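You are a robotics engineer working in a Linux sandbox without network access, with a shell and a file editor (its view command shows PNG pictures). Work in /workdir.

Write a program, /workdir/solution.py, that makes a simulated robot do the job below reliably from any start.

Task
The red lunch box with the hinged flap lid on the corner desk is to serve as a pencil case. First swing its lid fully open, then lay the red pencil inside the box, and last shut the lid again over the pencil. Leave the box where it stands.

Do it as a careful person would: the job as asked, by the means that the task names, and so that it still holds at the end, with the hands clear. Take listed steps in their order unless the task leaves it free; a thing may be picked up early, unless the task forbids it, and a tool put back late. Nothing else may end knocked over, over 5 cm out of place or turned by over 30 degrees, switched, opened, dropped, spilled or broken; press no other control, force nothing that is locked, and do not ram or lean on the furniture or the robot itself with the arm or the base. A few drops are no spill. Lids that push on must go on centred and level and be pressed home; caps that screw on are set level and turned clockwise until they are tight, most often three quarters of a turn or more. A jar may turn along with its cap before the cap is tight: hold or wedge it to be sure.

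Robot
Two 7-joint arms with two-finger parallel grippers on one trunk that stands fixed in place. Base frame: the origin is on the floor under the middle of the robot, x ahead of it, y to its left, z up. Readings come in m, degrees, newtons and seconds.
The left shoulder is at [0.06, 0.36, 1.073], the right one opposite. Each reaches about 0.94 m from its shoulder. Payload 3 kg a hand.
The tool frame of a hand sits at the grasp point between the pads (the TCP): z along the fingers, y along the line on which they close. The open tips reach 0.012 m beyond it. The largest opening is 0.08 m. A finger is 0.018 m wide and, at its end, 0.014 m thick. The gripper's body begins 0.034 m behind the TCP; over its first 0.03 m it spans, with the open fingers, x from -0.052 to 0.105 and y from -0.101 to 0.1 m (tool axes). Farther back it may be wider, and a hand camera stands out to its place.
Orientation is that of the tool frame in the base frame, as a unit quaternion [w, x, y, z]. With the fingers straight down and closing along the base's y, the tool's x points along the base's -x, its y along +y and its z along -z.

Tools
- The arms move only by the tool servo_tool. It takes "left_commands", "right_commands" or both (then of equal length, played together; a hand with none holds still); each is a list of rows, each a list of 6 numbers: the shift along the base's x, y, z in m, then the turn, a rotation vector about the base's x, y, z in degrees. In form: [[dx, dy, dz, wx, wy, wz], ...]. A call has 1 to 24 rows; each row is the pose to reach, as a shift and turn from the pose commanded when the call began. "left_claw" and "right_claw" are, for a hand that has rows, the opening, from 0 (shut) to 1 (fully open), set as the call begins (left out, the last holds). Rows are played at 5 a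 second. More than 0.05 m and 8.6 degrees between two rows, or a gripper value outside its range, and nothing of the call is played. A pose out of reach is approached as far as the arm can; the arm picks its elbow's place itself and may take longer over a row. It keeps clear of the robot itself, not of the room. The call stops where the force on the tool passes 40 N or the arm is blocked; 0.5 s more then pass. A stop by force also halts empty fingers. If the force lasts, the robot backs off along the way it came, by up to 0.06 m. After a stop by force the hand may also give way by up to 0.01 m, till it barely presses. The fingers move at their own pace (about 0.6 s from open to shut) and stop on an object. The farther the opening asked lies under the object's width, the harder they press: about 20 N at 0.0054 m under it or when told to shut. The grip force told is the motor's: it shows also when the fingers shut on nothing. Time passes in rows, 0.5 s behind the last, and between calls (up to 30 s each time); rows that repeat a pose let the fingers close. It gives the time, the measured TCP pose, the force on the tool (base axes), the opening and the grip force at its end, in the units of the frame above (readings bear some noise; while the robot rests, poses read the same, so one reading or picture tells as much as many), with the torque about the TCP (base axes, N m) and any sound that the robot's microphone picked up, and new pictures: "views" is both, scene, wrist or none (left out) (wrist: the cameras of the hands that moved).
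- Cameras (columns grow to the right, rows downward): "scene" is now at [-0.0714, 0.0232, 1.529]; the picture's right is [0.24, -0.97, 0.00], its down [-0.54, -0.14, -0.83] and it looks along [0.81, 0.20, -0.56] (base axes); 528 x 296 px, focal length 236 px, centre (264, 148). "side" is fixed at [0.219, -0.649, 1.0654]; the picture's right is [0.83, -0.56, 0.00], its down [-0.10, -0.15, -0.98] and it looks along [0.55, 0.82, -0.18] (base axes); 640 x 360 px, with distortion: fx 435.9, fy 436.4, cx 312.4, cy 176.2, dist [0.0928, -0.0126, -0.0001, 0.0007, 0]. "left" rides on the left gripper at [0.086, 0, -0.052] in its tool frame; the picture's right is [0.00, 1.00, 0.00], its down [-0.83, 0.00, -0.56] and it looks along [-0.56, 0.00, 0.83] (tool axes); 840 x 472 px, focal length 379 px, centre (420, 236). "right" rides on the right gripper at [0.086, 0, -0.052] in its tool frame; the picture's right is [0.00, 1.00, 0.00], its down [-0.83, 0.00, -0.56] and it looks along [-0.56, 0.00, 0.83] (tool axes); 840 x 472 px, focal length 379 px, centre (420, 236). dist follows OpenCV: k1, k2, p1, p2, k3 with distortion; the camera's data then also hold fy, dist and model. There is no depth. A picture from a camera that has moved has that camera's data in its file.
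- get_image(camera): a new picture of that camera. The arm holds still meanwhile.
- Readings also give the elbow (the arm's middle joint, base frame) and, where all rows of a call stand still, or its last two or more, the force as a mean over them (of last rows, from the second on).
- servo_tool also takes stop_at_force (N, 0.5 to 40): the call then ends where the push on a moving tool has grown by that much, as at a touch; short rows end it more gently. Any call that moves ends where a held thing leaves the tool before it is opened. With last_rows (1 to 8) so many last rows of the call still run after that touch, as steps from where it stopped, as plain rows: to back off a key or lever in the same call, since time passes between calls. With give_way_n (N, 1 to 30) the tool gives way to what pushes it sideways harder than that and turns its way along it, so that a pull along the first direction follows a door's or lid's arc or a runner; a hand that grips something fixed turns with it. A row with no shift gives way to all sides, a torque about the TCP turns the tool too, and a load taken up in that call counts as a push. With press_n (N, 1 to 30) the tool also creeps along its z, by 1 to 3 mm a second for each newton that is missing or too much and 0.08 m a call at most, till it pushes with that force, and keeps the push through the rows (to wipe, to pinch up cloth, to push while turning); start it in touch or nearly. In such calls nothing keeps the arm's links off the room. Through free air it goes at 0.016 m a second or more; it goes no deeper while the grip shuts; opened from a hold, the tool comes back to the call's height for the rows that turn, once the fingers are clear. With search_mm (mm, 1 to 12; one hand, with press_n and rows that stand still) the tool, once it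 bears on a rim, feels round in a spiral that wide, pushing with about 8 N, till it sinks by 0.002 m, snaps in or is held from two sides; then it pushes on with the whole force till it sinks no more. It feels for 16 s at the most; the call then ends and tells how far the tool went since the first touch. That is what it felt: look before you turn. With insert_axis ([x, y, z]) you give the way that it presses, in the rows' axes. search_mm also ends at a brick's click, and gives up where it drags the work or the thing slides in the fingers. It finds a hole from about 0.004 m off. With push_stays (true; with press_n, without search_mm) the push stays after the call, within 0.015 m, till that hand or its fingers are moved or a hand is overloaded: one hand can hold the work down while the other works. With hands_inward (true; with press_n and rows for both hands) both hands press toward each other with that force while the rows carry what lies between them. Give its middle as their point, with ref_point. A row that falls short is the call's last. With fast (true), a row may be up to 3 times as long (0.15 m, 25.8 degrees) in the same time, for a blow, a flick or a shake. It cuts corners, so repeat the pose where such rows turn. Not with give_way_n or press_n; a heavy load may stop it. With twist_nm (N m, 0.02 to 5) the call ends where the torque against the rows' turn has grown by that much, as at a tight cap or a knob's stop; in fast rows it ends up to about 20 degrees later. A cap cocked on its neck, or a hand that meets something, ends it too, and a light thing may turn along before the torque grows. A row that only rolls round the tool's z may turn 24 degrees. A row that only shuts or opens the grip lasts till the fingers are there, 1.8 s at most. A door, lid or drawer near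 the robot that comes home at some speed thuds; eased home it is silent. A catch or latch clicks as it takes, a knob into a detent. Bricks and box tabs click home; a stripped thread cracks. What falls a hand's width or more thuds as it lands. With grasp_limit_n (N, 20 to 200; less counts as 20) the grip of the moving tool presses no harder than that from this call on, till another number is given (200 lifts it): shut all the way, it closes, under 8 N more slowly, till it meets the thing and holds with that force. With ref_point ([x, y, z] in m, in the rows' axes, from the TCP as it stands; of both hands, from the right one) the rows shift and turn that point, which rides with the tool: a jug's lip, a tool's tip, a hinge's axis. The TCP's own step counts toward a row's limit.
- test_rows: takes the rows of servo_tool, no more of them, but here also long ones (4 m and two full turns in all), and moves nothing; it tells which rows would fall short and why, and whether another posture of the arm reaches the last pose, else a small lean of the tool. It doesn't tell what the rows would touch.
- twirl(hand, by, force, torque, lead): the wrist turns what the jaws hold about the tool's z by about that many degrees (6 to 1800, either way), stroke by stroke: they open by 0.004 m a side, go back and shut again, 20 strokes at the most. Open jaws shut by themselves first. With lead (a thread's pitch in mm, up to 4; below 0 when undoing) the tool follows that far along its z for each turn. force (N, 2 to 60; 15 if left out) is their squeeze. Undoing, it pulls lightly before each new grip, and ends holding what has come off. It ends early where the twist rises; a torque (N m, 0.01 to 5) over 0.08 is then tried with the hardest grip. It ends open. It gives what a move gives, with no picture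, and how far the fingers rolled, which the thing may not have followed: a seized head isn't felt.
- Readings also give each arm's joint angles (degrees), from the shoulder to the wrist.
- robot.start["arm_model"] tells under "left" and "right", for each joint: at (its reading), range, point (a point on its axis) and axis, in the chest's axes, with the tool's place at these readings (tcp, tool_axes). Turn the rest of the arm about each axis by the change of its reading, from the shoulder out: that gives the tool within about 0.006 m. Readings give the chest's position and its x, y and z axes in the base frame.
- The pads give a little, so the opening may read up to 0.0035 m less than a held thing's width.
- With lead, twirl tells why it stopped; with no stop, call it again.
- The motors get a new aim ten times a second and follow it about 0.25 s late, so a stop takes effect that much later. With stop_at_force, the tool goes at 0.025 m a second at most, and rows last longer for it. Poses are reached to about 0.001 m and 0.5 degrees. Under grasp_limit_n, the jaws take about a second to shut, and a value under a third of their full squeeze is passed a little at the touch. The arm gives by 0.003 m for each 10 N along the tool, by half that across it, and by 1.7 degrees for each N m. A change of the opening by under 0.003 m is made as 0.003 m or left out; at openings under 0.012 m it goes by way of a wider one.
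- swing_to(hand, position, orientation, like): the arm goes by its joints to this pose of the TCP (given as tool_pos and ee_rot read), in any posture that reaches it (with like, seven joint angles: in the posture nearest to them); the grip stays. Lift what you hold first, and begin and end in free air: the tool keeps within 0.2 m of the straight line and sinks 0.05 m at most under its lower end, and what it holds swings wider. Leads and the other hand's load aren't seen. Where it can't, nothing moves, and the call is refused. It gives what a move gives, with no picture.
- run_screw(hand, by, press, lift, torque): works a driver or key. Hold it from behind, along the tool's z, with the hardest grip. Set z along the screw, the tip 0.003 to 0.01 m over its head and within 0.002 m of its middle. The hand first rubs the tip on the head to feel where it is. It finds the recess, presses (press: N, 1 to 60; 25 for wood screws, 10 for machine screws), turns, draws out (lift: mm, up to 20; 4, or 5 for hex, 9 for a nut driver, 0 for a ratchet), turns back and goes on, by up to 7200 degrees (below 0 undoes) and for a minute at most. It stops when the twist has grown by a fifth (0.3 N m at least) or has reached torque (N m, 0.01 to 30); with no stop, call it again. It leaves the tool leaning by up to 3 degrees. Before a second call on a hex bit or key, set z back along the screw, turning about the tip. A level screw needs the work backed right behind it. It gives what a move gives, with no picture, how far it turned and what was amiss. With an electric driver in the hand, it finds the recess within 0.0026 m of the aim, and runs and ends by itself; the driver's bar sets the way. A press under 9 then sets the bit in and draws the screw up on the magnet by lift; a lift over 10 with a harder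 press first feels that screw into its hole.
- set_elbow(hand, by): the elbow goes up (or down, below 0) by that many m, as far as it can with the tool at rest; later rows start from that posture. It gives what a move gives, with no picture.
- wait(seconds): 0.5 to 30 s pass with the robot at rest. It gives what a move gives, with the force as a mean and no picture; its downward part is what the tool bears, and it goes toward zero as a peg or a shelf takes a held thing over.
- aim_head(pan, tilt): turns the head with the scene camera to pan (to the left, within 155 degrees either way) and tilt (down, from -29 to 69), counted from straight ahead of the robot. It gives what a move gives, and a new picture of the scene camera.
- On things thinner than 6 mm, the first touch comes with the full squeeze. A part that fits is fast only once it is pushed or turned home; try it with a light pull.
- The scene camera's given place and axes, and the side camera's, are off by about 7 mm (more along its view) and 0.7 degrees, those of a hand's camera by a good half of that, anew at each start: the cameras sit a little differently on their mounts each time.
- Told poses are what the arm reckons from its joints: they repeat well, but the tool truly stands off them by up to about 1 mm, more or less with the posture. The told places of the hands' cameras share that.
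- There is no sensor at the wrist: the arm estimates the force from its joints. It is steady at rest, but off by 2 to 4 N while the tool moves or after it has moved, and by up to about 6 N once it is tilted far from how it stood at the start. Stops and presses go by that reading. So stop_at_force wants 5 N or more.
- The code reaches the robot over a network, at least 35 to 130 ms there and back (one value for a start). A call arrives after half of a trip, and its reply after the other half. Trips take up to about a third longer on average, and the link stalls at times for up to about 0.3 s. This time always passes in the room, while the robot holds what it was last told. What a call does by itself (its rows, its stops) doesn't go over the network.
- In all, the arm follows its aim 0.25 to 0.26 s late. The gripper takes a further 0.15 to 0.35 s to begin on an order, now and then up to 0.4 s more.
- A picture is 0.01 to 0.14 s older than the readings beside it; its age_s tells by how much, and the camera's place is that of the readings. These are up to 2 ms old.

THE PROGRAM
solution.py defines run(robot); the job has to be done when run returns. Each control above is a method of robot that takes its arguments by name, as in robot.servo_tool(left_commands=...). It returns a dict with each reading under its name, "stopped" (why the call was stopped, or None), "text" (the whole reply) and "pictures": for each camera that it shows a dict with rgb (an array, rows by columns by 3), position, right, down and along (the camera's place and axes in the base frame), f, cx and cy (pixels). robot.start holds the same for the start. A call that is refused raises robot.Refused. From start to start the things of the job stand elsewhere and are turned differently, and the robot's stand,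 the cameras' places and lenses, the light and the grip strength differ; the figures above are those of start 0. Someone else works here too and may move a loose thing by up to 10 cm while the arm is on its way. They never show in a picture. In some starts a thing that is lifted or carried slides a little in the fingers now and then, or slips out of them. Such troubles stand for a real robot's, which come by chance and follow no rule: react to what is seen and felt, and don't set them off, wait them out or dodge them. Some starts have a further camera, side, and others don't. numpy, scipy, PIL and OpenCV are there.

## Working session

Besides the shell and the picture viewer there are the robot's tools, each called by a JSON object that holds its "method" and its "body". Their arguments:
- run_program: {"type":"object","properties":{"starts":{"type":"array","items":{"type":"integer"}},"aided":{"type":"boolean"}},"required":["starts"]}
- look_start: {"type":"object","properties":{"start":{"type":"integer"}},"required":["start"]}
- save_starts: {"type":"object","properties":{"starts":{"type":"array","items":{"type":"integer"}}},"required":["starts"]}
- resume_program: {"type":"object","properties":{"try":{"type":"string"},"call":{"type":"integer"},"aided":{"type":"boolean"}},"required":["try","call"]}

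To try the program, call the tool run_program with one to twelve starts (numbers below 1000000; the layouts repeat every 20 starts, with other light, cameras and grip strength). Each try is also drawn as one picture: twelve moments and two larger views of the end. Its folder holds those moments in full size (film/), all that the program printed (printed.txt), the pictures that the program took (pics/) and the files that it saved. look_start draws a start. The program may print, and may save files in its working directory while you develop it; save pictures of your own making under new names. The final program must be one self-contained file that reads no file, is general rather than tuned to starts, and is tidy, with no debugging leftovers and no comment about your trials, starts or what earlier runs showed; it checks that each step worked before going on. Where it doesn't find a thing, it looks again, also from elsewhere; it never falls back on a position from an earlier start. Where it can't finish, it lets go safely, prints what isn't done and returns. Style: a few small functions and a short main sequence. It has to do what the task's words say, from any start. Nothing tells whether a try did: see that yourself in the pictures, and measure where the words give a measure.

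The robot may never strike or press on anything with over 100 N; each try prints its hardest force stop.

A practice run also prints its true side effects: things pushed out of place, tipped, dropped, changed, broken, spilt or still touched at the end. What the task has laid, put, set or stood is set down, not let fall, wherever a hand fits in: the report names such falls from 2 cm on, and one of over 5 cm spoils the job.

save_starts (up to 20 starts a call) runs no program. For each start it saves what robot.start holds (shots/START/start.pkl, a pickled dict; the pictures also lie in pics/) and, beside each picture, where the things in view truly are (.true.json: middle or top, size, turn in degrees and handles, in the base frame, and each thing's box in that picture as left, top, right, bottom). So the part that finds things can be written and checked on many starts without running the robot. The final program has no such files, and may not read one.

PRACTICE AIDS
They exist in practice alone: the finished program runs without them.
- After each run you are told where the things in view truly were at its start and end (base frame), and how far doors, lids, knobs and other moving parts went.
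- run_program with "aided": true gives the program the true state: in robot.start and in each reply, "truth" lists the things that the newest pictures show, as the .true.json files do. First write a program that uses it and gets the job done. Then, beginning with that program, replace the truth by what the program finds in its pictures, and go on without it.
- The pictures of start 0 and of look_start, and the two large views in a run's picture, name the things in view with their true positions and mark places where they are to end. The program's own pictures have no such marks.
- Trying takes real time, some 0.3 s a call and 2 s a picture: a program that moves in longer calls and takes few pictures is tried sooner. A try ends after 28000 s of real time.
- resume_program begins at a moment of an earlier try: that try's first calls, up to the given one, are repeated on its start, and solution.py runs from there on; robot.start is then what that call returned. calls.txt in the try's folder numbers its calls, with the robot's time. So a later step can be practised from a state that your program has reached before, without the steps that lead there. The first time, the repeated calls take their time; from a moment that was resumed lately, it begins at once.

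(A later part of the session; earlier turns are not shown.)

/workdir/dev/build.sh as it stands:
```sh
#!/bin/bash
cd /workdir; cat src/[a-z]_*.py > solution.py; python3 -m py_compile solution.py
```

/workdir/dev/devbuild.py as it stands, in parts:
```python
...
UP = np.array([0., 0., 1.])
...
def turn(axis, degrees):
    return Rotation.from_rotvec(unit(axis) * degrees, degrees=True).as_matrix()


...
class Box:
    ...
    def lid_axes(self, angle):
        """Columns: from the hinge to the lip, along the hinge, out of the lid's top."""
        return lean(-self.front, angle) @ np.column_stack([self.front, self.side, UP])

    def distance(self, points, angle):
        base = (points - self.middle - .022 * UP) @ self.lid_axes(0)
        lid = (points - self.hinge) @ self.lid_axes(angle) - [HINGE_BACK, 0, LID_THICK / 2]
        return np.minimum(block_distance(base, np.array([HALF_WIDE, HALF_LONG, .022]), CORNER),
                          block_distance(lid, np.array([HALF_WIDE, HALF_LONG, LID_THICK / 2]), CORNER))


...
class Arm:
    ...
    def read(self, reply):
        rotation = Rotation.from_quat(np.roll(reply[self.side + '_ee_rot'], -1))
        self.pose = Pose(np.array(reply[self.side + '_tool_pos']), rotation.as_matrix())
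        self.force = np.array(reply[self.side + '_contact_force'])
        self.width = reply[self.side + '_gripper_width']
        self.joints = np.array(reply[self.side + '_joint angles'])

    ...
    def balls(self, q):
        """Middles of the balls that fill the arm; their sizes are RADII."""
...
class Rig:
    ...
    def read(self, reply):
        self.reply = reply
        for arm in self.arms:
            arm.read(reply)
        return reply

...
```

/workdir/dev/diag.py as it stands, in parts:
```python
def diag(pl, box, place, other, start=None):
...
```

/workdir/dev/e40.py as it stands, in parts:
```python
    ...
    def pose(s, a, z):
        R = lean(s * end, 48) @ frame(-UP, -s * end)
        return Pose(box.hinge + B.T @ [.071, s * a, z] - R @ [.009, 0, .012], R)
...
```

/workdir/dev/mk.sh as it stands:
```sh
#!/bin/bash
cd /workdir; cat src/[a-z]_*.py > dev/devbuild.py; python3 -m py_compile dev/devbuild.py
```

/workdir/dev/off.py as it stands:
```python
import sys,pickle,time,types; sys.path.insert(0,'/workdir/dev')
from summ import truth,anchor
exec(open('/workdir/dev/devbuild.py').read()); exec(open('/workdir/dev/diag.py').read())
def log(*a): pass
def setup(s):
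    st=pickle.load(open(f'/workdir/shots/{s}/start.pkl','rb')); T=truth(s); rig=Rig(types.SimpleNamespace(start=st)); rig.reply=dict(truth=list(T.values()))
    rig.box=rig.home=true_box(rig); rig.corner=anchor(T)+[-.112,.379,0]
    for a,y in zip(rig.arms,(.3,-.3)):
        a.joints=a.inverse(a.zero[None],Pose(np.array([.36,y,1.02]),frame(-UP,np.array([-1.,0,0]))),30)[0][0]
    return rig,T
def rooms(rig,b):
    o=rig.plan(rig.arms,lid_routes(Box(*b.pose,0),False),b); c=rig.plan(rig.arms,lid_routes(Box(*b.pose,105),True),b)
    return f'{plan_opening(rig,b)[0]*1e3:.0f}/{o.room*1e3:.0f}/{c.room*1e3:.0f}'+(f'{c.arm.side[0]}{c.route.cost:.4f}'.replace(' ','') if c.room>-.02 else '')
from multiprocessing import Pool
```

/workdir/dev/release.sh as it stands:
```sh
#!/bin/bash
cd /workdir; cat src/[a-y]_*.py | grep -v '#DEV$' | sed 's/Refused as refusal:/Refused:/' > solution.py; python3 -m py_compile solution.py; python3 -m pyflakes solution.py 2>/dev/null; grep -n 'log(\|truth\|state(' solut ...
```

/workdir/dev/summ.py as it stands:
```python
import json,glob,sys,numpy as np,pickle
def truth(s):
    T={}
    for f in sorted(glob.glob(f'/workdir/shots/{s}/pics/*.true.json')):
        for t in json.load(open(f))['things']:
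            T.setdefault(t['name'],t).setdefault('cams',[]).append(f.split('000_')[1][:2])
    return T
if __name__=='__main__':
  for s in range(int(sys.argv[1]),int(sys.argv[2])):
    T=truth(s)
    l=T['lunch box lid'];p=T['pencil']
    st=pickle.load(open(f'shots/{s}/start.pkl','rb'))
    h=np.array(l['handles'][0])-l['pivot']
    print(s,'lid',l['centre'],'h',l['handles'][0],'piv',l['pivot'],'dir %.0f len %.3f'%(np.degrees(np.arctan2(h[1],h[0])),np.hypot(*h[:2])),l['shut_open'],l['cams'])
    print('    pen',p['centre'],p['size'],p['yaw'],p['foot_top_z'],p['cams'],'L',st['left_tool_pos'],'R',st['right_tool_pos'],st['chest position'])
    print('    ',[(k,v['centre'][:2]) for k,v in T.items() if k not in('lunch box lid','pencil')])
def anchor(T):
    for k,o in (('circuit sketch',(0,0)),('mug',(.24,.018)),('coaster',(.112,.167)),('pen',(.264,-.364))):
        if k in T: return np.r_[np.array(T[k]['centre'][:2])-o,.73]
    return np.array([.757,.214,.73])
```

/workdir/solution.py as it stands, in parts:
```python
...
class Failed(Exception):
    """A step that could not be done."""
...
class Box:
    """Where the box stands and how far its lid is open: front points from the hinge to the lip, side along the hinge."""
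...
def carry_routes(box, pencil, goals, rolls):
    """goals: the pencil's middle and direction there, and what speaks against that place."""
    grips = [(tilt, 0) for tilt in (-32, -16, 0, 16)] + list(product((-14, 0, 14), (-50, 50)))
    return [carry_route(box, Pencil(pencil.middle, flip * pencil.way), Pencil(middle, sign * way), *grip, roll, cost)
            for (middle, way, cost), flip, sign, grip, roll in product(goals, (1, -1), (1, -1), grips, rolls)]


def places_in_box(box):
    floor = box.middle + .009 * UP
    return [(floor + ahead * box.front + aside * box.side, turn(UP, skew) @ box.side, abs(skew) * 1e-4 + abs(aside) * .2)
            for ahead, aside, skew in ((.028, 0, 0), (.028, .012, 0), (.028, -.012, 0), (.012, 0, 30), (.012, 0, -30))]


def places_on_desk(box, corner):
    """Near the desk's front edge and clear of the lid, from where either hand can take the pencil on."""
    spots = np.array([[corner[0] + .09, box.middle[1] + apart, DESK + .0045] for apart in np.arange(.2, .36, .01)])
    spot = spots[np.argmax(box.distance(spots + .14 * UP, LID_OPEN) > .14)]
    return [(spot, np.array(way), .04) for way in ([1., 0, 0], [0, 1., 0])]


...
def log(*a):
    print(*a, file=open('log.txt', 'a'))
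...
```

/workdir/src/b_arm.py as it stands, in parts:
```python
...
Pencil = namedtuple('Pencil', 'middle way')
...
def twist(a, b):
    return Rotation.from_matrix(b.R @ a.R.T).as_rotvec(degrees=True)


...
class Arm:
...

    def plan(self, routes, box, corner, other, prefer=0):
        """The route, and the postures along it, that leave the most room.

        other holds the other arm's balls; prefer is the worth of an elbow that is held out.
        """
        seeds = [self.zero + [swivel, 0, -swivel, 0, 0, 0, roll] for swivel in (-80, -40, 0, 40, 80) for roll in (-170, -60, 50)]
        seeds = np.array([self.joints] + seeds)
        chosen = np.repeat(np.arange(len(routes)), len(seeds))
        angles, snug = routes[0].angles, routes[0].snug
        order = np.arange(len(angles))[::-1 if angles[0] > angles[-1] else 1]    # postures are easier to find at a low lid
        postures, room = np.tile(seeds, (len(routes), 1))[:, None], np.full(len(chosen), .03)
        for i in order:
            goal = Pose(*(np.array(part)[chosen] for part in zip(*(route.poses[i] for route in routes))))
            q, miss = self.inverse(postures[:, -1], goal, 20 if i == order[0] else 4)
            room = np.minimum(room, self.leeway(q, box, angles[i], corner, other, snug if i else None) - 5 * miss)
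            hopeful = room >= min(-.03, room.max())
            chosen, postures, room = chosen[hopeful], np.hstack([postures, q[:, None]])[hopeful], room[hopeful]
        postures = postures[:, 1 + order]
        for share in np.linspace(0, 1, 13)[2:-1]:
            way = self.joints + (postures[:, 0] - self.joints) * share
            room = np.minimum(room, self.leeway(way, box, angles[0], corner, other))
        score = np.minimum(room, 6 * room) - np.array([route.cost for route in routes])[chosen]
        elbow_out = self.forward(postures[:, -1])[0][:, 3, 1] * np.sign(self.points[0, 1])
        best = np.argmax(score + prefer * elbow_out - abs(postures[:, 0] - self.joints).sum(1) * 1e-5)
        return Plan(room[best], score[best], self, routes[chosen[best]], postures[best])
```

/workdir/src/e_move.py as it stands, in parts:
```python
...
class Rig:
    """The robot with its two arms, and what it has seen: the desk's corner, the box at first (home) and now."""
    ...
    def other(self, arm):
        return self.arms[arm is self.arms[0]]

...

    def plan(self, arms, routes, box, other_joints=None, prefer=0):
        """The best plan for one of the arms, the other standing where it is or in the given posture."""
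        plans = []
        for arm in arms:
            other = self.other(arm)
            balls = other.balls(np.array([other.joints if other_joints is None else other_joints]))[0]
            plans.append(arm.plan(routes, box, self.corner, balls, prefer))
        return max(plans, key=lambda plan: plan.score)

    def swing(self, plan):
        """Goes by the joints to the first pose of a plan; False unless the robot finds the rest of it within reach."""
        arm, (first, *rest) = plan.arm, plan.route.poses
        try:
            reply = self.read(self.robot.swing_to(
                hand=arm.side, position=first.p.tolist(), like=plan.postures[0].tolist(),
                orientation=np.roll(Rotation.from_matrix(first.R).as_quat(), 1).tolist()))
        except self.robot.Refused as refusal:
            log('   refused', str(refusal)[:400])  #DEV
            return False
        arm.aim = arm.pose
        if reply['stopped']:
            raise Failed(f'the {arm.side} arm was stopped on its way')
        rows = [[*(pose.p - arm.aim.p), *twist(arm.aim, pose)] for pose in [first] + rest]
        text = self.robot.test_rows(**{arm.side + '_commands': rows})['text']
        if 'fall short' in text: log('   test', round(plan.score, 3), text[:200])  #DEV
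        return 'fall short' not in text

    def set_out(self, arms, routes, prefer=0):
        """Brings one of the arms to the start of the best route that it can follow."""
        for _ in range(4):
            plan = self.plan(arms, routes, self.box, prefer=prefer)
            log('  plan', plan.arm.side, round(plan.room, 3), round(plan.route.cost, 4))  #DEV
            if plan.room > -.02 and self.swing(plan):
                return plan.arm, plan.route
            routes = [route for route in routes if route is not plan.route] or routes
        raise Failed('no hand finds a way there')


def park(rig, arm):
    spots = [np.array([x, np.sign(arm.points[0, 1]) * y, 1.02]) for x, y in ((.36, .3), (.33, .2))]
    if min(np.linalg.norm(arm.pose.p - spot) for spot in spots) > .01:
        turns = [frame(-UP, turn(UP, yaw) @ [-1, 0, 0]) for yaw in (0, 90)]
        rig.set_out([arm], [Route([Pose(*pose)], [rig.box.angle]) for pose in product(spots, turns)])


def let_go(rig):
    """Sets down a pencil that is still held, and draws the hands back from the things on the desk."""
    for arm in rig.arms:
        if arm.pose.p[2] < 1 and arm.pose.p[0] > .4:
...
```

```bash
cd /workdir/runs/097_start35012; ls pics film; cat printed.txt log.txt; python3 - <<'EOF'
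import cv2,glob,numpy as np,json
fs=[f for f in sorted(glob.glob('pics/*right.png')) if '000_' not in f]
for f in fs: print(f,open(f[:-3]+'json').read())
cv2.imwrite('/workdir/dev/mon.png',np.vstack([cv2.imread(f) for f in fs]))
EOF
```

```text
film:
00_0s.png
01_0s.png
02_8s.png
03_8s.png
04_8s.png
05_8s.png
06_13s.png
07_13s.png
08_13s.png
09_13s.png
10_13s.png
11_13s.png

pics:
000_left.json
000_left.png
000_right.json
000_right.png
000_scene.json
000_scene.png
000_side.json
000_side.png
006_right.json
006_right.png
009_right.json
009_right.png
013_right.json
013_right.png
  plan right 0.03 0.0
   refused it found no way there; nothing moved
  plan right 0.03 0.0009
  plan right 0.03 0.0009
  plan right 0.03 0.0009
pics/006_right.png {"position": [0.579, -0.1199, 1.1501], "right": [0.0018, 0.0014, 1.0], "down": [0.9992, -0.0388, -0.0018], "along": [0.0388, 0.9992, -0.0016], "f": 379.3, "cx": 420.0, "cy": 236.0, "age_s": 0.053}
pics/009_right.png {"position": [0.3997, -0.0497, 1.1496], "right": [-0.0014, 0.0004, 1.0], "down": [0.8059, -0.592, 0.0014], "along": [0.592, 0.8059, 0.0005], "f": 379.3, "cx": 420.0, "cy": 236.0, "age_s": 0.039}
pics/013_right.png {"position": [0.4784, -0.1002, 0.9998], "right": [-0.137, -0.3913, 0.91], "down": [0.9408, -0.3392, -0.0042], "along": [0.3103, 0.8555, 0.4145], "f": 379.3, "cx": 420.0, "cy": 236.0, "age_s": 0.026}
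```

View /workdir/dev/mon.png

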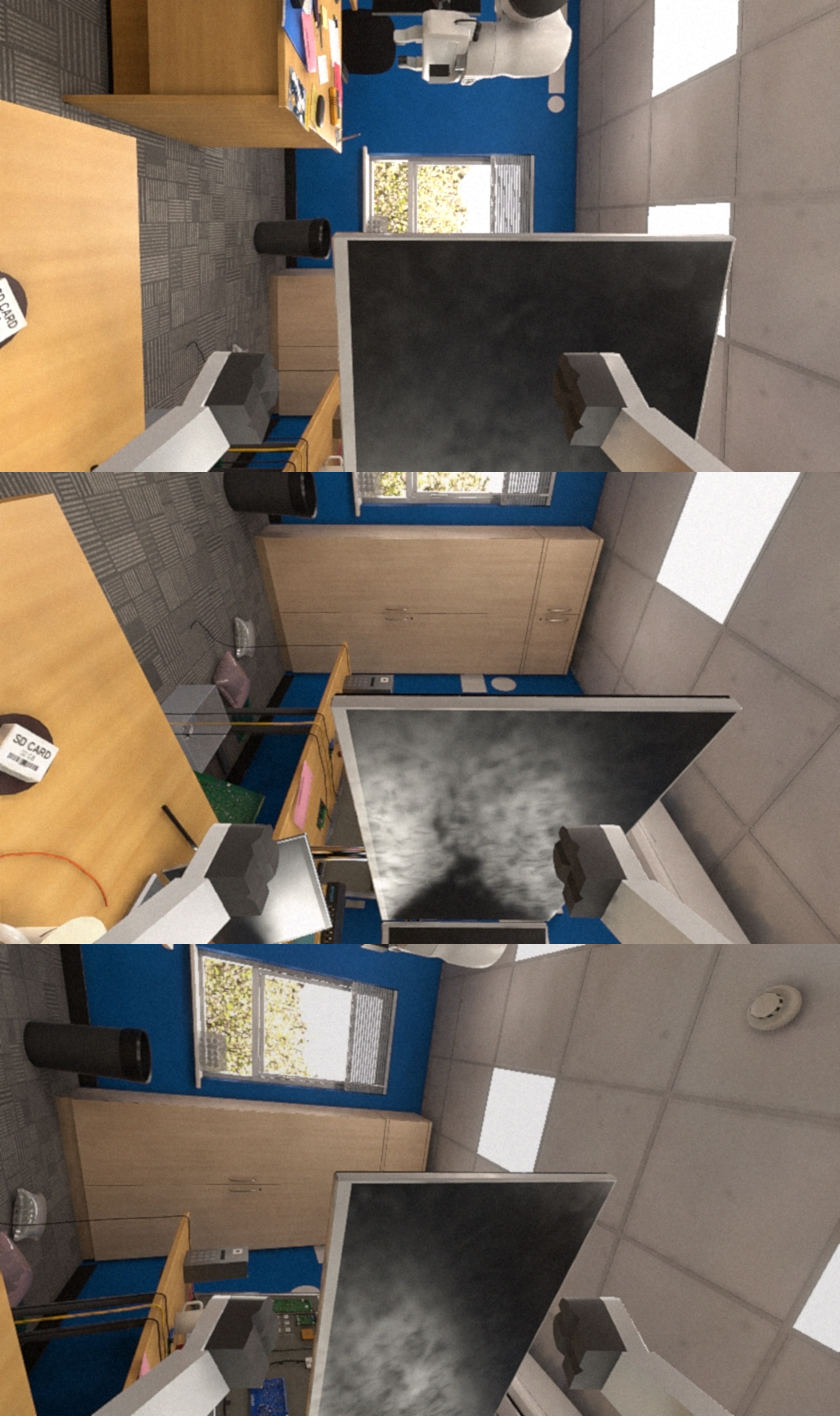

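```bash
cd /workdir; python3 - <<'EOF'
def rep(f,a,b):
    s=open(f).read(); assert s.count(a)==1,(f,a); open(f,'w').write(s.replace(a,b))
rep('src/b_arm.py','def plan(self, routes, box, corner, other, prefer=0):','def plan(self, routes, box, corner, other, prefer=0, shunned=()):')
rep('src/b_arm.py',"other holds the other arm's balls; prefer is the worth of an elbow that is held out.","other holds the other arm's balls, prefer the worth of an elbow held out, shunned the postures not to start near.")
rep('src/b_arm.py',"""        score = np.minimum(room, 6 * room)""","""        for posture in shunned:
            room[abs(postures[:, 0] - posture).max(1) < 15] = -1
        score = np.minimum(room, 6 * room)""")
rep('src/e_move.py','def plan(self, arms, routes, box, other_joints=None, prefer=0):','def plan(self, arms, routes, box, other_joints=None, prefer=0, refused=()):')
rep('src/e_move.py',"""            plans.append(arm.plan(routes, box, self.corner, balls, prefer))
""","""            shunned = [plan.postures[0] for plan in refused if plan.arm is arm]
            plans.append(arm.plan(routes, box, self.corner, balls, prefer, shunned))
""")
s=open('src/e_move.py').read()
i=s.index('    def swing(self, plan):'); j=s.index('def park(rig, arm):')
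s=s[:i]+'''    def swing(self, plan):
        """Goes by the joints to the first pose of a plan; False if the robot finds no way there."""
        arm, first = plan.arm, plan.route.poses[0]
        try:
            reply = self.read(self.robot.swing_to(
                hand=arm.side, position=first.p.tolist(), like=plan.postures[0].tolist(),
                orientation=np.roll(Rotation.from_matrix(first.R).as_quat(), 1).tolist()))
        except self.robot.Refused as refusal:
            log('   refused', str(refusal)[:400], arm.joints, np.round(plan.postures[0]), self.other(arm).joints)  #DEV
            return False
        arm.aim = arm.pose
        if reply['stopped']:
            raise Failed(f'the {arm.side} arm was stopped on its way')
        return True

    def can_follow(self, arm, route):
        rows = [[*(pose.p - arm.aim.p), *twist(arm.aim, pose)] for pose in route.poses]
        text = self.robot.test_rows(**{arm.side + '_commands': rows})['text']
        if 'fall short' in text: log('   test', text[:200])  #DEV
        return 'fall short' not in text

    def set_out(self, arms, routes, prefer=0):
        """Brings one of the arms to the start of the best route that it can follow."""
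        refused = []
        for _ in range(8):
            plan = self.plan(arms, routes, self.box, prefer=prefer, refused=refused)
            log('  plan', plan.arm.side, round(plan.room, 3), round(plan.route.cost, 4))  #DEV
            if plan.room < -.02:
                break
            if not self.swing(plan):
                refused.append(plan)
            elif self.can_follow(plan.arm, plan.route):
                return plan.arm, plan.route
            else:
                routes = [route for route in routes if route is not plan.route] or routes
        raise Failed('no hand finds a way there')


'''+s[j:]
open('src/e_move.py','w').write(s)
EOF
bash dev/build.sh; cat >> solution.py <<'EOF'

def run(robot):
    rig = Rig(robot)
    rig.corner = np.array([0.56197499, 0.48613361, 0.73])
    box = rig.box = Box(.7478,-.1348,271.7,105)
    pencil = Pencil(middle=np.array([0.68769164, 0.05150774, 0.734]), way=np.array([0.87069189, -0.49182887, 0.]))
    routes = carry_routes(box, pencil, places_in_box(box), (-12, 0, 12))
    routes += carry_routes(box, pencil, places_on_desk(box, rig.corner), (0,))
    arm, route = rig.set_out(rig.arms, routes)
    print(arm.side, arm.joints, route.poses[1])
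EOF
```

```text
(no output)
```

{"method": "resume_program", "body": {"try": "087_start30000", "call": 130, "aided": true}}

```text
start 30000: the program ran to its end; ended at 237 s after 3 calls; force stops 0; side effects: none; picture: runs/098_start30000/film.png
truly, at the start (base frame, m): lunch box lid middle [0.753, -0.151, 0.797], turned to -0.0 degrees (shut 0.0, open 105.0); pencil middle [0.686, 0.051, 0.734], turned -30.0 degrees; mug cover middle [0.915, 0.129, 0.834], turned 0.0 degrees; circuit sketch middle [0.657, 0.114, 0.73], its own corners [[0.549, 0.132, 0.73], [0.631, 0.008, 0.73], [0.764, 0.096, 0.73], [0.683, 0.22, 0.73]], 100% lying open; silver first monitor middle [1.025, 0.339, 1.245], turned to 0.0 degrees (shut 0.0, open 25.0); mug middle [0.897, 0.132, 0.773], turned 170.0 degrees
truly, at the end (base frame, m): lunch box lid middle [0.746, -0.008, 0.84], turned to 105.0 degrees (shut 0.0, open 105.0); pencil middle [0.686, 0.05, 0.734], turned -30.0 degrees; lunch box top [0.747, -0.119, 0.734], turned 1.0 degrees; circuit sketch middle [0.657, 0.114, 0.73], its own corners [[0.549, 0.132, 0.73], [0.631, 0.008, 0.73], [0.764, 0.096, 0.73], [0.683, 0.22, 0.73]], 100% lying open; timing sketch middle [0.712, -0.118, 0.73], its own corners [[0.693, -0.27, 0.73], [0.842, -0.2, 0.73], [0.732, 0.035, 0.73], [0.583, -0.035, 0.731]], 100% lying open; lunch box middle [0.747, -0.119, 0.752], turned 1.0 degrees; test wire middle [0.884, 0.134, 0.731]; memory card box middle [0.769, 0.281, 0.741], turned 20.0 degrees; coaster middle [0.769, 0.281, 0.732], turned 0.0 degrees; mug middle [0.897, 0.132, 0.773], turned 170.0 degrees; mug cover middle [0.915, 0.129, 0.834], turned 0.0 degrees; pen middle [0.921, -0.25, 0.734], turned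 0.0 degrees
truly, parts that move: lunch box lid turns from 0 (shut) to 105 (open) degrees: -0 at the start, -0 to 105 on the way, 105 at the end; silver first monitor turns from 0 (shut) to 25 (open) degrees: 0 at the start, 0 to 0 on the way, 0 at the end
right [  8.2  58.5  41.1  80.7 -61.2  57.7 -80.9] Pose(p=array([0.68119951, 0.05517496, 0.74551588]), R=array([[ 0.83696276, -0.49182887,  0.23999521],
       [-0.47277625, -0.87069189, -0.13556641],
       [ 0.27563736,  0.        , -0.9612617 ]]))
```

```bash
cd /workdir; cat runs/098_start30000/log.txt
```

```text
  plan right 0.002 0.0038
   refused it found no way there; nothing moved [ -30.7  -70.1   56.   158.5   51.7   83.1 -102.8] [-100.  -71.  120.   81.   52.   53. -135.] [ 83.4 -60.6 -50.5 159.9 -44.4  74.2  67.6]
  plan right 0.002 0.0038
```

```bash
cd /workdir; bash dev/mk.sh; cat > dev/p5.py <<'EOF'
exec(open('/workdir/dev/off.py').read())
def one(k):
    r=np.random.default_rng(k); rig,T=setup(0)
    rig.corner=np.array([r.choice([.445,.495,.545,.595,.595,.645]),r.choice([.443,.493,.543,.593,.643]),.73])
    while True:
        box=Box(rig.corner[0]+r.uniform(.105,.245),rig.corner[1]+r.uniform(-.68,-.58),r.uniform(-180,180),105)
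        way=turn(UP,r.uniform(0,180))[:,0]; mid=rig.corner+[r.uniform(.05,.22),r.uniform(-.445,-.30),.004]
        pts=mid+np.outer(np.linspace(-.07,.07,9),way)
        if box.distance(pts+.01*UP,0).min()>.03 and box.distance(mid[None]+.12*UP,105).min()<.085: break
    pencil=Pencil(mid,way); rig.box=box
    routes = carry_routes(box, pencil, places_in_box(box), (-12, 0, 12))+carry_routes(box, pencil, places_on_desk(box, rig.corner), (0,))
    p=rig.plan(rig.arms,routes,box); o=rig.other(p.arm)
    rel=(mid-box.middle)@box.lid_axes(0)
    return f'{k} c{rig.corner[:2]} head {box.pose[2]:.0f} rel {rel[0]:.3f} {rel[1]:.3f} dir {np.degrees(np.arccos(abs(way@box.side))):.0f} -> {p.arm.side} {p.room*1e3:.0f} cost {p.route.cost:.3f} w {p.route.widths} '+(diag(p,box,rig.corner,o.balls(o.joints[None])[0]) if p.room<0 else '')
r=np.random.default_rng(0); n=m=0
for _ in range(4000):
    box=Box(r.uniform(.105,.245),r.uniform(-.68,-.58),r.uniform(-180,180),105); way=turn(UP,r.uniform(0,180))[:,0]; mid=np.array([r.uniform(.05,.22),r.uniform(-.445,-.30),.734])
    if box.distance(mid+np.outer(np.linspace(-.07,.07,9),way)+.01*UP,0).min()>.03: n+=1; m+=box.distance(mid[None]+.12*UP,105).min()<.085
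print('share',m/n)
with Pool(2) as P:
    for l in P.imap(one,range(60)): print(l,flush=True)
EOF
OMP_NUM_THREADS=1 OPENBLAS_NUM_THREADS=1 timeout 560 python3 dev/p5.py
```

```text
share 0.0803850156087409
0 c[0.645 0.593] head -117 rel -0.198 -0.064 dir 2 -> left 1 cost 0.006 w [0.045] 
1 c[0.545 0.543] head -49 rel -0.206 0.035 dir 39 -> right 10 cost 0.012 w [0.07] 
2 c[0.645 0.493] head -147 rel -0.121 -0.137 dir 15 -> left 8 cost 0.008 w [0.045] 
3 c[0.595 0.443] head -139 rel -0.155 -0.162 dir 61 -> right 1 cost 0.001 w [0.045] 
4 c[0.595 0.643] head -47 rel -0.124 0.105 dir 49 -> left -14 cost 0.007 w [0.045] near-14@-1(18,) joint0@0(6,)
5 c[0.595 0.643] head -110 rel -0.207 -0.046 dir 90 -> left 9 cost 0.002 w [0.045] 
6 c[0.545 0.543] head -136 rel -0.149 -0.090 dir 55 -> left -13 cost 0.017 w [0.07] near-13@2(22,) reach4@11(0,)
7 c[0.645 0.593] head -12 rel -0.159 0.164 dir 24 -> left 30 cost 0.056 w [0.07] 
8 c[0.595 0.493] head -126 rel -0.061 -0.165 dir 77 -> right 13 cost 0.011 w [0.07] 
9 c[0.545 0.643] head -101 rel -0.185 -0.123 dir 31 -> left 14 cost 0.006 w [0.045] 
10 c[0.595 0.643] head -36 rel -0.188 0.056 dir 13 -> left 22 cost 0.056 w [0.07] 
11 c[0.445 0.443] head -170 rel -0.066 -0.176 dir 74 -> left 14 cost 0.011 w [0.07] 
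12 c[0.595 0.493] head -108 rel -0.147 -0.065 dir 42 -> left -17 cost 0.007 w [0.045] near-17@-1(30,) joint2@13(2,)
13 c[0.645 0.643] head -122 rel -0.202 -0.088 dir 90 -> left 7 cost 0.002 w [0.045] 
14 c[0.445 0.643] head -25 rel -0.209 0.080 dir 56 -> left 16 cost 0.008 w [0.045] 
15 c[0.645 0.593] head -108 rel -0.151 -0.184 dir 64 -> right 0 cost 0.008 w [0.045] 
16 c[0.595 0.543] head -53 rel -0.182 0.056 dir 81 -> right 2 cost 0.005 w [0.045] 
17 c[0.595 0.643] head -47 rel -0.186 0.154 dir 4 -> left 5 cost 0.000 w [0.045] 
18 c[0.645 0.493] head -60 rel -0.141 0.138 dir 26 -> left -12 cost 0.054 w [0.07] near-12@0(11,) room9@11(27,)[  9. -28.  47.]
19 c[0.595 0.543] head -25 rel -0.124 0.187 dir 42 -> left 0 cost 0.040 w [0.045] 
20 c[0.645 0.493] head -122 rel -0.157 -0.090 dir 8 -> left 1 cost 0.007 w [0.045] 
21 c[0.495 0.593] head -148 rel -0.143 -0.177 dir 9 -> left 8 cost 0.016 w [0.07] 
22 c[0.595 0.493] head -107 rel -0.181 -0.046 dir 33 -> left 0 cost 0.007 w [0.045] 
23 c[0.445 0.593] head -112 rel -0.203 -0.058 dir 60 -> left 11 cost 0.007 w [0.045] 
24 c[0.545 0.493] head -92 rel -0.187 0.014 dir 49 -> left 3 cost 0.017 w [0.07] 
25 c[0.595 0.443] head -78 rel -0.180 0.103 dir 0 -> left -13 cost 0.054 w [0.07] near-13@0(19,) room-9@4(9,)[ 10. -28.  34.]
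26 c[0.645 0.543] head -11 rel -0.096 0.167 dir 28 -> left 30 cost 0.046 w [0.045] 
27 c[0.445 0.593] head -64 rel -0.185 0.132 dir 39 -> left 12 cost 0.016 w [0.07] 
28 c[0.595 0.643] head -56 rel -0.178 0.146 dir 2 -> left 10 cost 0.003 w [0.045] 
29 c[0.645 0.443] head -113 rel -0.122 -0.164 dir 6 -> right 14 cost 0.006 w [0.045] 
30 c[0.445 0.493] head -39 rel -0.179 0.074 dir 24 -> left -0 cost 0.006 w [0.045] near0@13(9,) room9@6(9,)[ 10. -30.  42.]
31 c[0.595 0.643] head -143 rel -0.092 -0.175 dir 76 -> left 14 cost 0.011 w [0.07] 
32 c[0.645 0.443] head -97 rel -0.209 -0.067 dir 30 -> left 30 cost 0.047 w [0.045] 
33 c[0.645 0.543] head -132 rel -0.181 -0.145 dir 3 -> left 14 cost 0.006 w [0.045] 
34 c[0.445 0.443] head -68 rel -0.177 0.055 dir 80 -> right 6 cost 0.008 w [0.045] 
35 c[0.445 0.493] head -122 rel -0.111 -0.132 dir 5 -> right 5 cost 0.003 w [0.045] 
36 c[0.545 0.443] head -35 rel -0.147 0.170 dir 68 -> right 10 cost 0.005 w [0.045] 
37 c[0.445 0.593] head -111 rel -0.179 -0.017 dir 72 -> left 11 cost 0.007 w [0.045] 
38 c[0.495 0.543] head -47 rel -0.198 0.112 dir 7 -> right 12 cost 0.015 w [0.07] 
39 c[0.645 0.543] head -62 rel -0.206 0.066 dir 73 -> left 13 cost 0.040 w [0.045] 
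40 c[0.595 0.593] head -128 rel -0.145 -0.127 dir 31 -> left 14 cost 0.006 w [0.045] 
41 c[0.595 0.643] head -39 rel -0.190 0.120 dir 57 -> left 30 cost 0.048 w [0.045] 
42 c[0.445 0.593] head -34 rel -0.209 0.067 dir 90 -> left 12 cost 0.004 w [0.045] 
43 c[0.595 0.593] head -150 rel -0.178 -0.150 dir 23 -> left 4 cost 0.013 w [0.07] 
44 c[0.595 0.443] head -80 rel -0.171 0.063 dir 67 -> left 15 cost 0.048 w [0.045] 
45 c[0.645 0.543] head -107 rel -0.186 -0.060 dir 32 -> left 10 cost 0.006 w [0.045] 
46 c[0.595 0.643] head -123 rel -0.161 -0.112 dir 51 -> left -1 cost 0.014 w [0.07] near-1@0(20,) desk36@1(21,)
47 c[0.445 0.593] head -85 rel -0.193 -0.104 dir 5 -> left 3 cost 0.003 w [0.045] 
48 c[0.445 0.493] head -88 rel -0.206 -0.084 dir 47 -> left 14 cost 0.001 w [0.045] 
49 c[0.445 0.493] head -27 rel -0.177 0.165 dir 60 -> right 12 cost 0.004 w [0.045] 
50 c[0.595 0.593] head -111 rel -0.204 -0.128 dir 84 -> left 5 cost 0.002 w [0.045] 
51 c[0.545 0.643] head -121 rel -0.190 -0.055 dir 46 -> left 5 cost 0.004 w [0.045] 
52 c[0.645 0.593] head -123 rel -0.161 -0.121 dir 60 -> left 3 cost 0.053 w [0.07] 
53 c[0.595 0.443] head -78 rel -0.174 -0.052 dir 64 -> right 5 cost 0.014 w [0.07] 
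54 c[0.495 0.493] head -119 rel -0.113 -0.177 dir 39 -> left 14 cost 0.001 w [0.045] 
55 c[0.645 0.643] head -116 rel -0.199 -0.106 dir 82 -> left -0 cost 0.016 w [0.07] room0@1(18,)[ 26. -37.   7.] reach7@13(0,)
56 c[0.545 0.593] head -110 rel -0.168 -0.175 dir 74 -> left 14 cost 0.001 w [0.045] 
57 c[0.445 0.593] head -121 rel -0.165 -0.136 dir 37 -> left 14 cost 0.006 w [0.045] 
58 c[0.595 0.493] head -95 rel -0.205 -0.122 dir 72 -> right 8 cost 0.013 w [0.07] 
59 c[0.595 0.543] head -36 rel -0.142 0.157 dir 83 -> left 29 cost 0.046 w [0.045] 
```

```bash
cd /workdir; bash dev/release.sh; awk 'length>130' solution.py; cp solution.py dev/release_3.py; diff dev/release_2.py solution.py; md5sum solution.py
```

```text
982 solution.py
189c189
<     def plan(self, routes, box, corner, other, prefer=0):
---
>     def plan(self, routes, box, corner, other, prefer=0, shunned=()):
192c192
<         other holds the other arm's balls; prefer is the worth of an elbow that is held out.
---
>         other holds the other arm's balls, prefer the worth of an elbow held out, shunned the postures not to start near.
209a210,211
>         for posture in shunned:
>             room[abs(postures[:, 0] - posture).max(1) < 15] = -1
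610c612
<     def plan(self, arms, routes, box, other_joints=None, prefer=0):
---
>     def plan(self, arms, routes, box, other_joints=None, prefer=0, refused=()):
616c618,619
<             plans.append(arm.plan(routes, box, self.corner, balls, prefer))
---
>             shunned = [plan.postures[0] for plan in refused if plan.arm is arm]
>             plans.append(arm.plan(routes, box, self.corner, balls, prefer, shunned))
620,621c623,624
<         """Goes by the joints to the first pose of a plan; False unless the robot finds the rest of it within reach."""
<         arm, (first, *rest) = plan.arm, plan.route.poses
---
>         """Goes by the joints to the first pose of a plan; False if the robot finds no way there."""
>         arm, first = plan.arm, plan.route.poses[0]
631c634,637
<         rows = [[*(pose.p - arm.aim.p), *twist(arm.aim, pose)] for pose in [first] + rest]
---
>         return True
> 
>     def can_follow(self, arm, route):
>         rows = [[*(pose.p - arm.aim.p), *twist(arm.aim, pose)] for pose in route.poses]
637,639c643,650
<         for _ in range(4):
<             plan = self.plan(arms, routes, self.box, prefer=prefer)
<             if plan.room > -.02 and self.swing(plan):
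---
>         refused = []
>         for _ in range(8):
>             plan = self.plan(arms, routes, self.box, prefer=prefer, refused=refused)
>             if plan.room < -.02:
>                 break
>             if not self.swing(plan):
>                 refused.append(plan)
>             elif self.can_follow(plan.arm, plan.route):
641c652,653
<             routes = [route for route in routes if route is not plan.route] or routes
---
>             else:
>                 routes = [route for route in routes if route is not plan.route] or routes
4976ed961ac3e2def115ac273f0f6e04  solution.py
```

{"method": "run_program", "body": {"starts": [40000,41001,42002,43003,44004,45005,46006,47007,48008,49009], "aided": false}}

```text
start 40000: the program ran to its end; ended at 338 s after 204 calls; force stops 3, the hardest at 40 N; side effects: none; picture: runs/099_start40000/film.png
truly, at the start (base frame, m): lunch box lid middle [0.753, -0.151, 0.797], turned to -0.0 degrees (shut 0.0, open 105.0); pencil middle [0.686, 0.051, 0.734], turned -30.0 degrees; circuit sketch middle [0.657, 0.114, 0.73], its own corners [[0.549, 0.132, 0.73], [0.631, 0.008, 0.73], [0.764, 0.096, 0.73], [0.683, 0.22, 0.73]], 100% lying open
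truly, at the end (base frame, m): lunch box lid middle [0.754, -0.15, 0.797], turned to -0.0 degrees (shut 0.0, open 105.0); pencil middle [0.758, -0.189, 0.738], turned 2.0 degrees; lunch box top [0.754, -0.147, 0.734], turned 3.0 degrees; circuit sketch middle [0.657, 0.114, 0.73], its own corners [[0.549, 0.132, 0.73], [0.631, 0.008, 0.73], [0.764, 0.096, 0.73], [0.683, 0.22, 0.73]], 100% lying open
truly, parts that move: lunch box lid turns from 0 (shut) to 105 (open) degrees: -0 at the start, -0 to 105 on the way, -0 at the end; office chair seat turns from 0 (shut) to 360 (open) degrees: -0 at the start, -0 to -0 on the way, -0 at the end

start 41001: the program ran to its end; ended at 425 s after 241 calls; force stops 2, the hardest at 40 N; side effects: none; picture: runs/099_start41001/film.png
truly, at the start (base frame, m): lunch box lid middle [0.865, -0.106, 0.797], turned to -0.0 degrees (shut 0.0, open 105.0); pencil middle [0.752, 0.128, 0.734], turned -142.0 degrees
truly, at the end (base frame, m): lunch box lid middle [0.866, -0.098, 0.797], turned to -0.0 degrees (shut 0.0, open 105.0); pencil middle [0.854, -0.123, 0.738], turned 171.0 degrees
truly, parts that move: lunch box lid turns from 0 (shut) to 105 (open) degrees: -0 at the start, -0 to 105 on the way, -0 at the end; office chair seat turns from 0 (shut) to 360 (open) degrees: -0 at the start, -0 to -0 on the way, -0 at the end; silver first monitor turns from 0 (shut) to 25 (open) degrees: 0 at the start, 0 to 0 on the way, 0 at the end

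start 42002: the program ran to its end; ended at 318 s after 176 calls; force stops 0; side effects: none; picture: runs/099_start42002/film.png
truly, at the start (base frame, m): lunch box lid middle [0.753, -0.111, 0.797], turned to -0.0 degrees (shut 0.0, open 105.0); pencil middle [0.744, 0.097, 0.734], turned 57.0 degrees; circuit sketch middle [0.707, 0.114, 0.73], its own corners [[0.599, 0.132, 0.73], [0.681, 0.008, 0.73], [0.814, 0.096, 0.73], [0.733, 0.22, 0.73]], 100% lying open; lunch box middle [0.754, -0.108, 0.752], turned -15.0 degrees; timing sketch middle [0.762, -0.118, 0.73], its own corners [[0.741, -0.271, 0.73], [0.891, -0.202, 0.73], [0.782, 0.034, 0.73], [0.633, -0.035, 0.731]], 100% lying open; memory card box middle [0.819, 0.281, 0.741], turned 20.0 degrees
truly, at the end (base frame, m): lunch box lid middle [0.759, -0.1, 0.797], turned to -0.0 degrees (shut 0.0, open 105.0); pencil middle [0.735, -0.123, 0.738], turned 167.0 degrees
truly, parts that move: lunch box lid turns from 0 (shut) to 105 (open) degrees: -0 at the start, -0 to 105 on the way, -0 at the end; office chair seat turns from 0 (shut) to 360 (open) degrees: -0 at the start, -0 to -0 on the way, -0 at the end; silver first monitor turns from 0 (shut) to 25 (open) degrees: 0 at the start, 0 to 0 on the way, 0 at the end

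start 43003: the program ran to its end; ended at 559 s after 318 calls; force stops 3, the hardest at 40 N; side effects: none; picture: runs/099_start43003/film.png
truly, at the start (base frame, m): lunch box lid middle [0.768, -0.049, 0.797], turned to -0.0 degrees (shut 0.0, open 105.0); pencil middle [0.788, 0.255, 0.734], turned -168.0 degrees; circuit sketch middle [0.707, 0.214, 0.73], its own corners [[0.599, 0.232, 0.73], [0.681, 0.108, 0.73], [0.814, 0.196, 0.73], [0.733, 0.32, 0.731]], 100% lying open
truly, at the end (base frame, m): lunch box lid middle [0.766, -0.049, 0.797], turned to -0.0 degrees (shut 0.0, open 105.0); pencil middle [0.787, -0.03, 0.738], turned 122.0 degrees; lunch box top [0.764, -0.051, 0.734], turned 122.0 degrees
truly, parts that move: lunch box lid turns from 0 (shut) to 105 (open) degrees: -0 at the start, -0 to 105 on the way, -0 at the end; silver first monitor turns from 0 (shut) to 25 (open) degrees: 0 at the start, 0 to 0 on the way, 0 at the end
Once more: the left hand was stopped on its way.

start 44004: the program ran to its end; ended at 366 s after 193 calls; force stops 1, the hardest at 40 N; side effects: none; picture: runs/099_start44004/film.png
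truly, at the start (base frame, m): lunch box lid middle [0.786, -0.193, 0.797], turned to -0.0 degrees (shut 0.0, open 105.0); pencil middle [0.761, 0.075, 0.734], turned 92.0 degrees; circuit sketch middle [0.707, 0.064, 0.73], its own corners [[0.599, 0.082, 0.73], [0.681, -0.042, 0.73], [0.814, 0.046, 0.73], [0.733, 0.17, 0.731]], 100% lying open; memory card box middle [0.819, 0.231, 0.741], turned 20.0 degrees; coaster middle [0.819, 0.231, 0.732], turned 0.0 degrees; mug cover middle [0.965, 0.079, 0.834], turned 0.0 degrees; mug middle [0.947, 0.082, 0.773], turned 170.0 degrees; test wire middle [0.934, 0.084, 0.731]; timing sketch middle [0.762, -0.168, 0.73], its own corners [[0.741, -0.321, 0.73], [0.891, -0.252, 0.73], [0.782, -0.016, 0.73], [0.633, -0.084, 0.731]], 100% lying open
truly, at the end (base frame, m): lunch box lid middle [0.775, -0.195, 0.797], turned to -0.0 degrees (shut 0.0, open 105.0); pencil middle [0.747, -0.209, 0.738], turned -78.0 degrees; lunch box top [0.777, -0.194, 0.734], turned -77.0 degrees
truly, parts that move: lunch box lid turns from 0 (shut) to 105 (open) degrees: -0 at the start, -0 to 105 on the way, -0 at the end; office chair seat turns from 0 (shut) to 360 (open) degrees: -0 at the start, -0 to -0 on the way, -0 at the end; silver first monitor turns from 0 (shut) to 25 (open) degrees: 0 at the start, 0 to 0 on the way, 0 at the end

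start 45005: the program ran to its end; ended at 327 s after 184 calls; force stops 2, the hardest at 40 N; side effects: none; picture: runs/099_start45005/film.png
truly, at the start (base frame, m): lunch box lid middle [0.658, 0.058, 0.797], turned to -0.0 degrees (shut 0.0, open 105.0); pencil middle [0.6, 0.327, 0.734], turned 132.0 degrees; fleece wrap middle [0.82, -0.361, 0.79], its own corners [[1.117, -0.441, 0.765], [0.635, -0.087, 0.658], [0.739, -0.347, 0.42], [1.018, -0.483, 0.594]], 17% lying open
truly, at the end (base frame, m): lunch box lid middle [0.655, 0.053, 0.797], turned to -0.0 degrees (shut 0.0, open 105.0); pencil middle [0.651, 0.083, 0.738], turned -179.0 degrees; circuit sketch middle [0.657, 0.264, 0.73], its own corners [[0.55, 0.282, 0.73], [0.631, 0.158, 0.73], [0.765, 0.246, 0.73], [0.684, 0.37, 0.73]], 100% lying open
truly, parts that move: lunch box lid turns from 0 (shut) to 105 (open) degrees: -0 at the start, -0 to 105 on the way, -0 at the end; silver first monitor turns from 0 (shut) to 25 (open) degrees: 0 at the start, 0 to 0 on the way, 0 at the end

start 46006: the program ran to its end; ended at 376 s after 200 calls; force stops 1, the hardest at 40 N; side effects: none; picture: runs/099_start46006/film.png
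truly, at the start (base frame, m): lunch box lid middle [0.635, -0.111, 0.797], turned to -0.0 degrees (shut 0.0, open 105.0); pencil middle [0.602, 0.185, 0.734], turned 76.0 degrees; circuit sketch middle [0.607, 0.114, 0.73], its own corners [[0.499, 0.132, 0.73], [0.581, 0.008, 0.73], [0.714, 0.096, 0.73], [0.633, 0.22, 0.73]], 100% lying open; memory card box middle [0.719, 0.281, 0.741], turned 20.0 degrees; coaster middle [0.719, 0.281, 0.732], turned 0.0 degrees; mug cover middle [0.865, 0.129, 0.834], turned 0.0 degrees; mug middle [0.847, 0.132, 0.773], turned 170.0 degrees; test wire middle [0.834, 0.134, 0.731]
truly, at the end (base frame, m): lunch box lid middle [0.636, -0.112, 0.797], turned to -0.0 degrees (shut 0.0, open 105.0); pencil middle [0.609, -0.099, 0.738], turned 75.0 degrees; circuit sketch middle [0.607, 0.114, 0.73], its own corners [[0.499, 0.132, 0.73], [0.581, 0.008, 0.73], [0.714, 0.096, 0.73], [0.633, 0.22, 0.73]], 100% lying open; lunch box middle [0.639, -0.112, 0.752], turned -104.0 degrees; timing sketch middle [0.663, -0.117, 0.73], its own corners [[0.644, -0.269, 0.73], [0.793, -0.198, 0.73], [0.681, 0.036, 0.73], [0.532, -0.035, 0.731]], 100% lying open
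truly, parts that move: lunch box lid turns from 0 (shut) to 105 (open) degrees: -0 at the start, -0 to 105 on the way, -0 at the end; office chair seat turns from 0 (shut) to 360 (open) degrees: -0 at the start, -0 to -0 on the way, -0 at the end; silver first monitor turns from 0 (shut) to 25 (open) degrees: 0 at the start, 0 to 0 on the way, 0 at the end

start 47007: the program ran to its end; ended at 320 s after 183 calls; force stops 1, the hardest at 40 N; side effects: none; picture: runs/099_start47007/film.png
truly, at the start (base frame, m): lunch box lid middle [0.715, -0.085, 0.797], turned to -0.0 degrees (shut 0.0, open 105.0); pencil middle [0.77, 0.171, 0.734], turned 103.0 degrees; circuit sketch middle [0.707, 0.164, 0.73], its own corners [[0.599, 0.182, 0.73], [0.681, 0.058, 0.73], [0.814, 0.146, 0.73], [0.733, 0.27, 0.731]], 100% lying open; memory card box middle [0.819, 0.331, 0.741], turned 20.0 degrees; mug cover middle [0.965, 0.179, 0.834], turned 0.0 degrees; coaster middle [0.819, 0.331, 0.732], turned 0.0 degrees; mug middle [0.947, 0.182, 0.773], turned 170.0 degrees; test wire middle [0.934, 0.184, 0.731]
truly, at the end (base frame, m): lunch box lid middle [0.709, -0.088, 0.797], turned to -0.0 degrees (shut 0.0, open 105.0); pencil middle [0.707, -0.058, 0.738], turned 175.0 degrees
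truly, parts that move: lunch box lid turns from 0 (shut) to 105 (open) degrees: -0 at the start, -0 to 105 on the way, -0 at the end; silver first monitor turns from 0 (shut) to 25 (open) degrees: 0 at the start, 0 to 0 on the way, 0 at the end

start 48008: the program ran to its end; ended at 356 s after 214 calls; force stops 0; side effects: none; picture: runs/099_start48008/film.png
truly, at the start (base frame, m): lunch box lid middle [0.804, -0.136, 0.797], turned to -0.0 degrees (shut 0.0, open 105.0); pencil middle [0.783, 0.069, 0.734], turned 47.0 degrees; circuit sketch middle [0.757, 0.114, 0.73], its own corners [[0.649, 0.132, 0.73], [0.731, 0.008, 0.73], [0.864, 0.096, 0.73], [0.783, 0.22, 0.73]], 100% lying open; memory card box middle [0.869, 0.281, 0.741], turned 20.0 degrees; coaster middle [0.869, 0.281, 0.732], turned 0.0 degrees; lunch box middle [0.806, -0.137, 0.752], turned -123.0 degrees; mug cover middle [1.015, 0.129, 0.834], turned 0.0 degrees; timing sketch middle [0.812, -0.118, 0.73], its own corners [[0.791, -0.271, 0.73], [0.941, -0.202, 0.73], [0.832, 0.034, 0.73], [0.683, -0.034, 0.731]], 100% lying open
truly, at the end (base frame, m): lunch box lid middle [0.805, -0.136, 0.797], turned to -0.0 degrees (shut 0.0, open 105.0); pencil middle [0.784, -0.12, 0.738], turned 56.0 degrees
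truly, parts that move: lunch box lid turns from 0 (shut) to 105 (open) degrees: -0 at the start, -0 to 105 on the way, -0 at the end; office chair seat turns from 0 (shut) to 360 (open) degrees: -0 at the start, -0 to -0 on the way, -0 at the end; silver first monitor turns from 0 (shut) to 25 (open) degrees: 0 at the start, 0 to 0 on the way, 0 at the end

start 49009: the program ran to its end; ended at 341 s after 200 calls; force stops 1, the hardest at 40 N; side effects: none; picture: runs/099_start49009/film.png
truly, at the start (base frame, m): lunch box lid middle [0.697, -0.043, 0.797], turned to -0.0 degrees (shut 0.0, open 105.0); pencil middle [0.679, 0.222, 0.734], turned 59.0 degrees; circuit sketch middle [0.657, 0.214, 0.73], its own corners [[0.549, 0.232, 0.73], [0.631, 0.108, 0.73], [0.764, 0.196, 0.73], [0.683, 0.32, 0.731]], 100% lying open; lunch box middle [0.699, -0.045, 0.752], turned -134.0 degrees
truly, at the end (base frame, m): lunch box lid middle [0.698, -0.044, 0.797], turned to -0.0 degrees (shut 0.0, open 105.0); pencil middle [0.682, -0.017, 0.738], turned 45.0 degrees; circuit sketch middle [0.657, 0.214, 0.73], its own corners [[0.55, 0.232, 0.73], [0.631, 0.109, 0.73], [0.765, 0.196, 0.73], [0.684, 0.32, 0.73]], 100% lying open
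truly, parts that move: lunch box lid turns from 0 (shut) to 105 (open) degrees: -0 at the start, -0 to 105 on the way, -0 at the end; office chair seat turns from 0 (shut) to 360 (open) degrees: -0 at the start, -0 to -0 on the way, -0 at the end; silver first monitor turns from 0 (shut) to 25 (open) degrees: 0 at the start, 0 to 0 on the way, 0 at the end
```

```bash
cd /workdir; md5sum solution.py dev/release_3.py; ls runs | tail -3
```

```text
4976ed961ac3e2def115ac273f0f6e04  solution.py
4976ed961ac3e2def115ac273f0f6e04  dev/release_3.py
099_start47007
099_start48008
099_start49009
```

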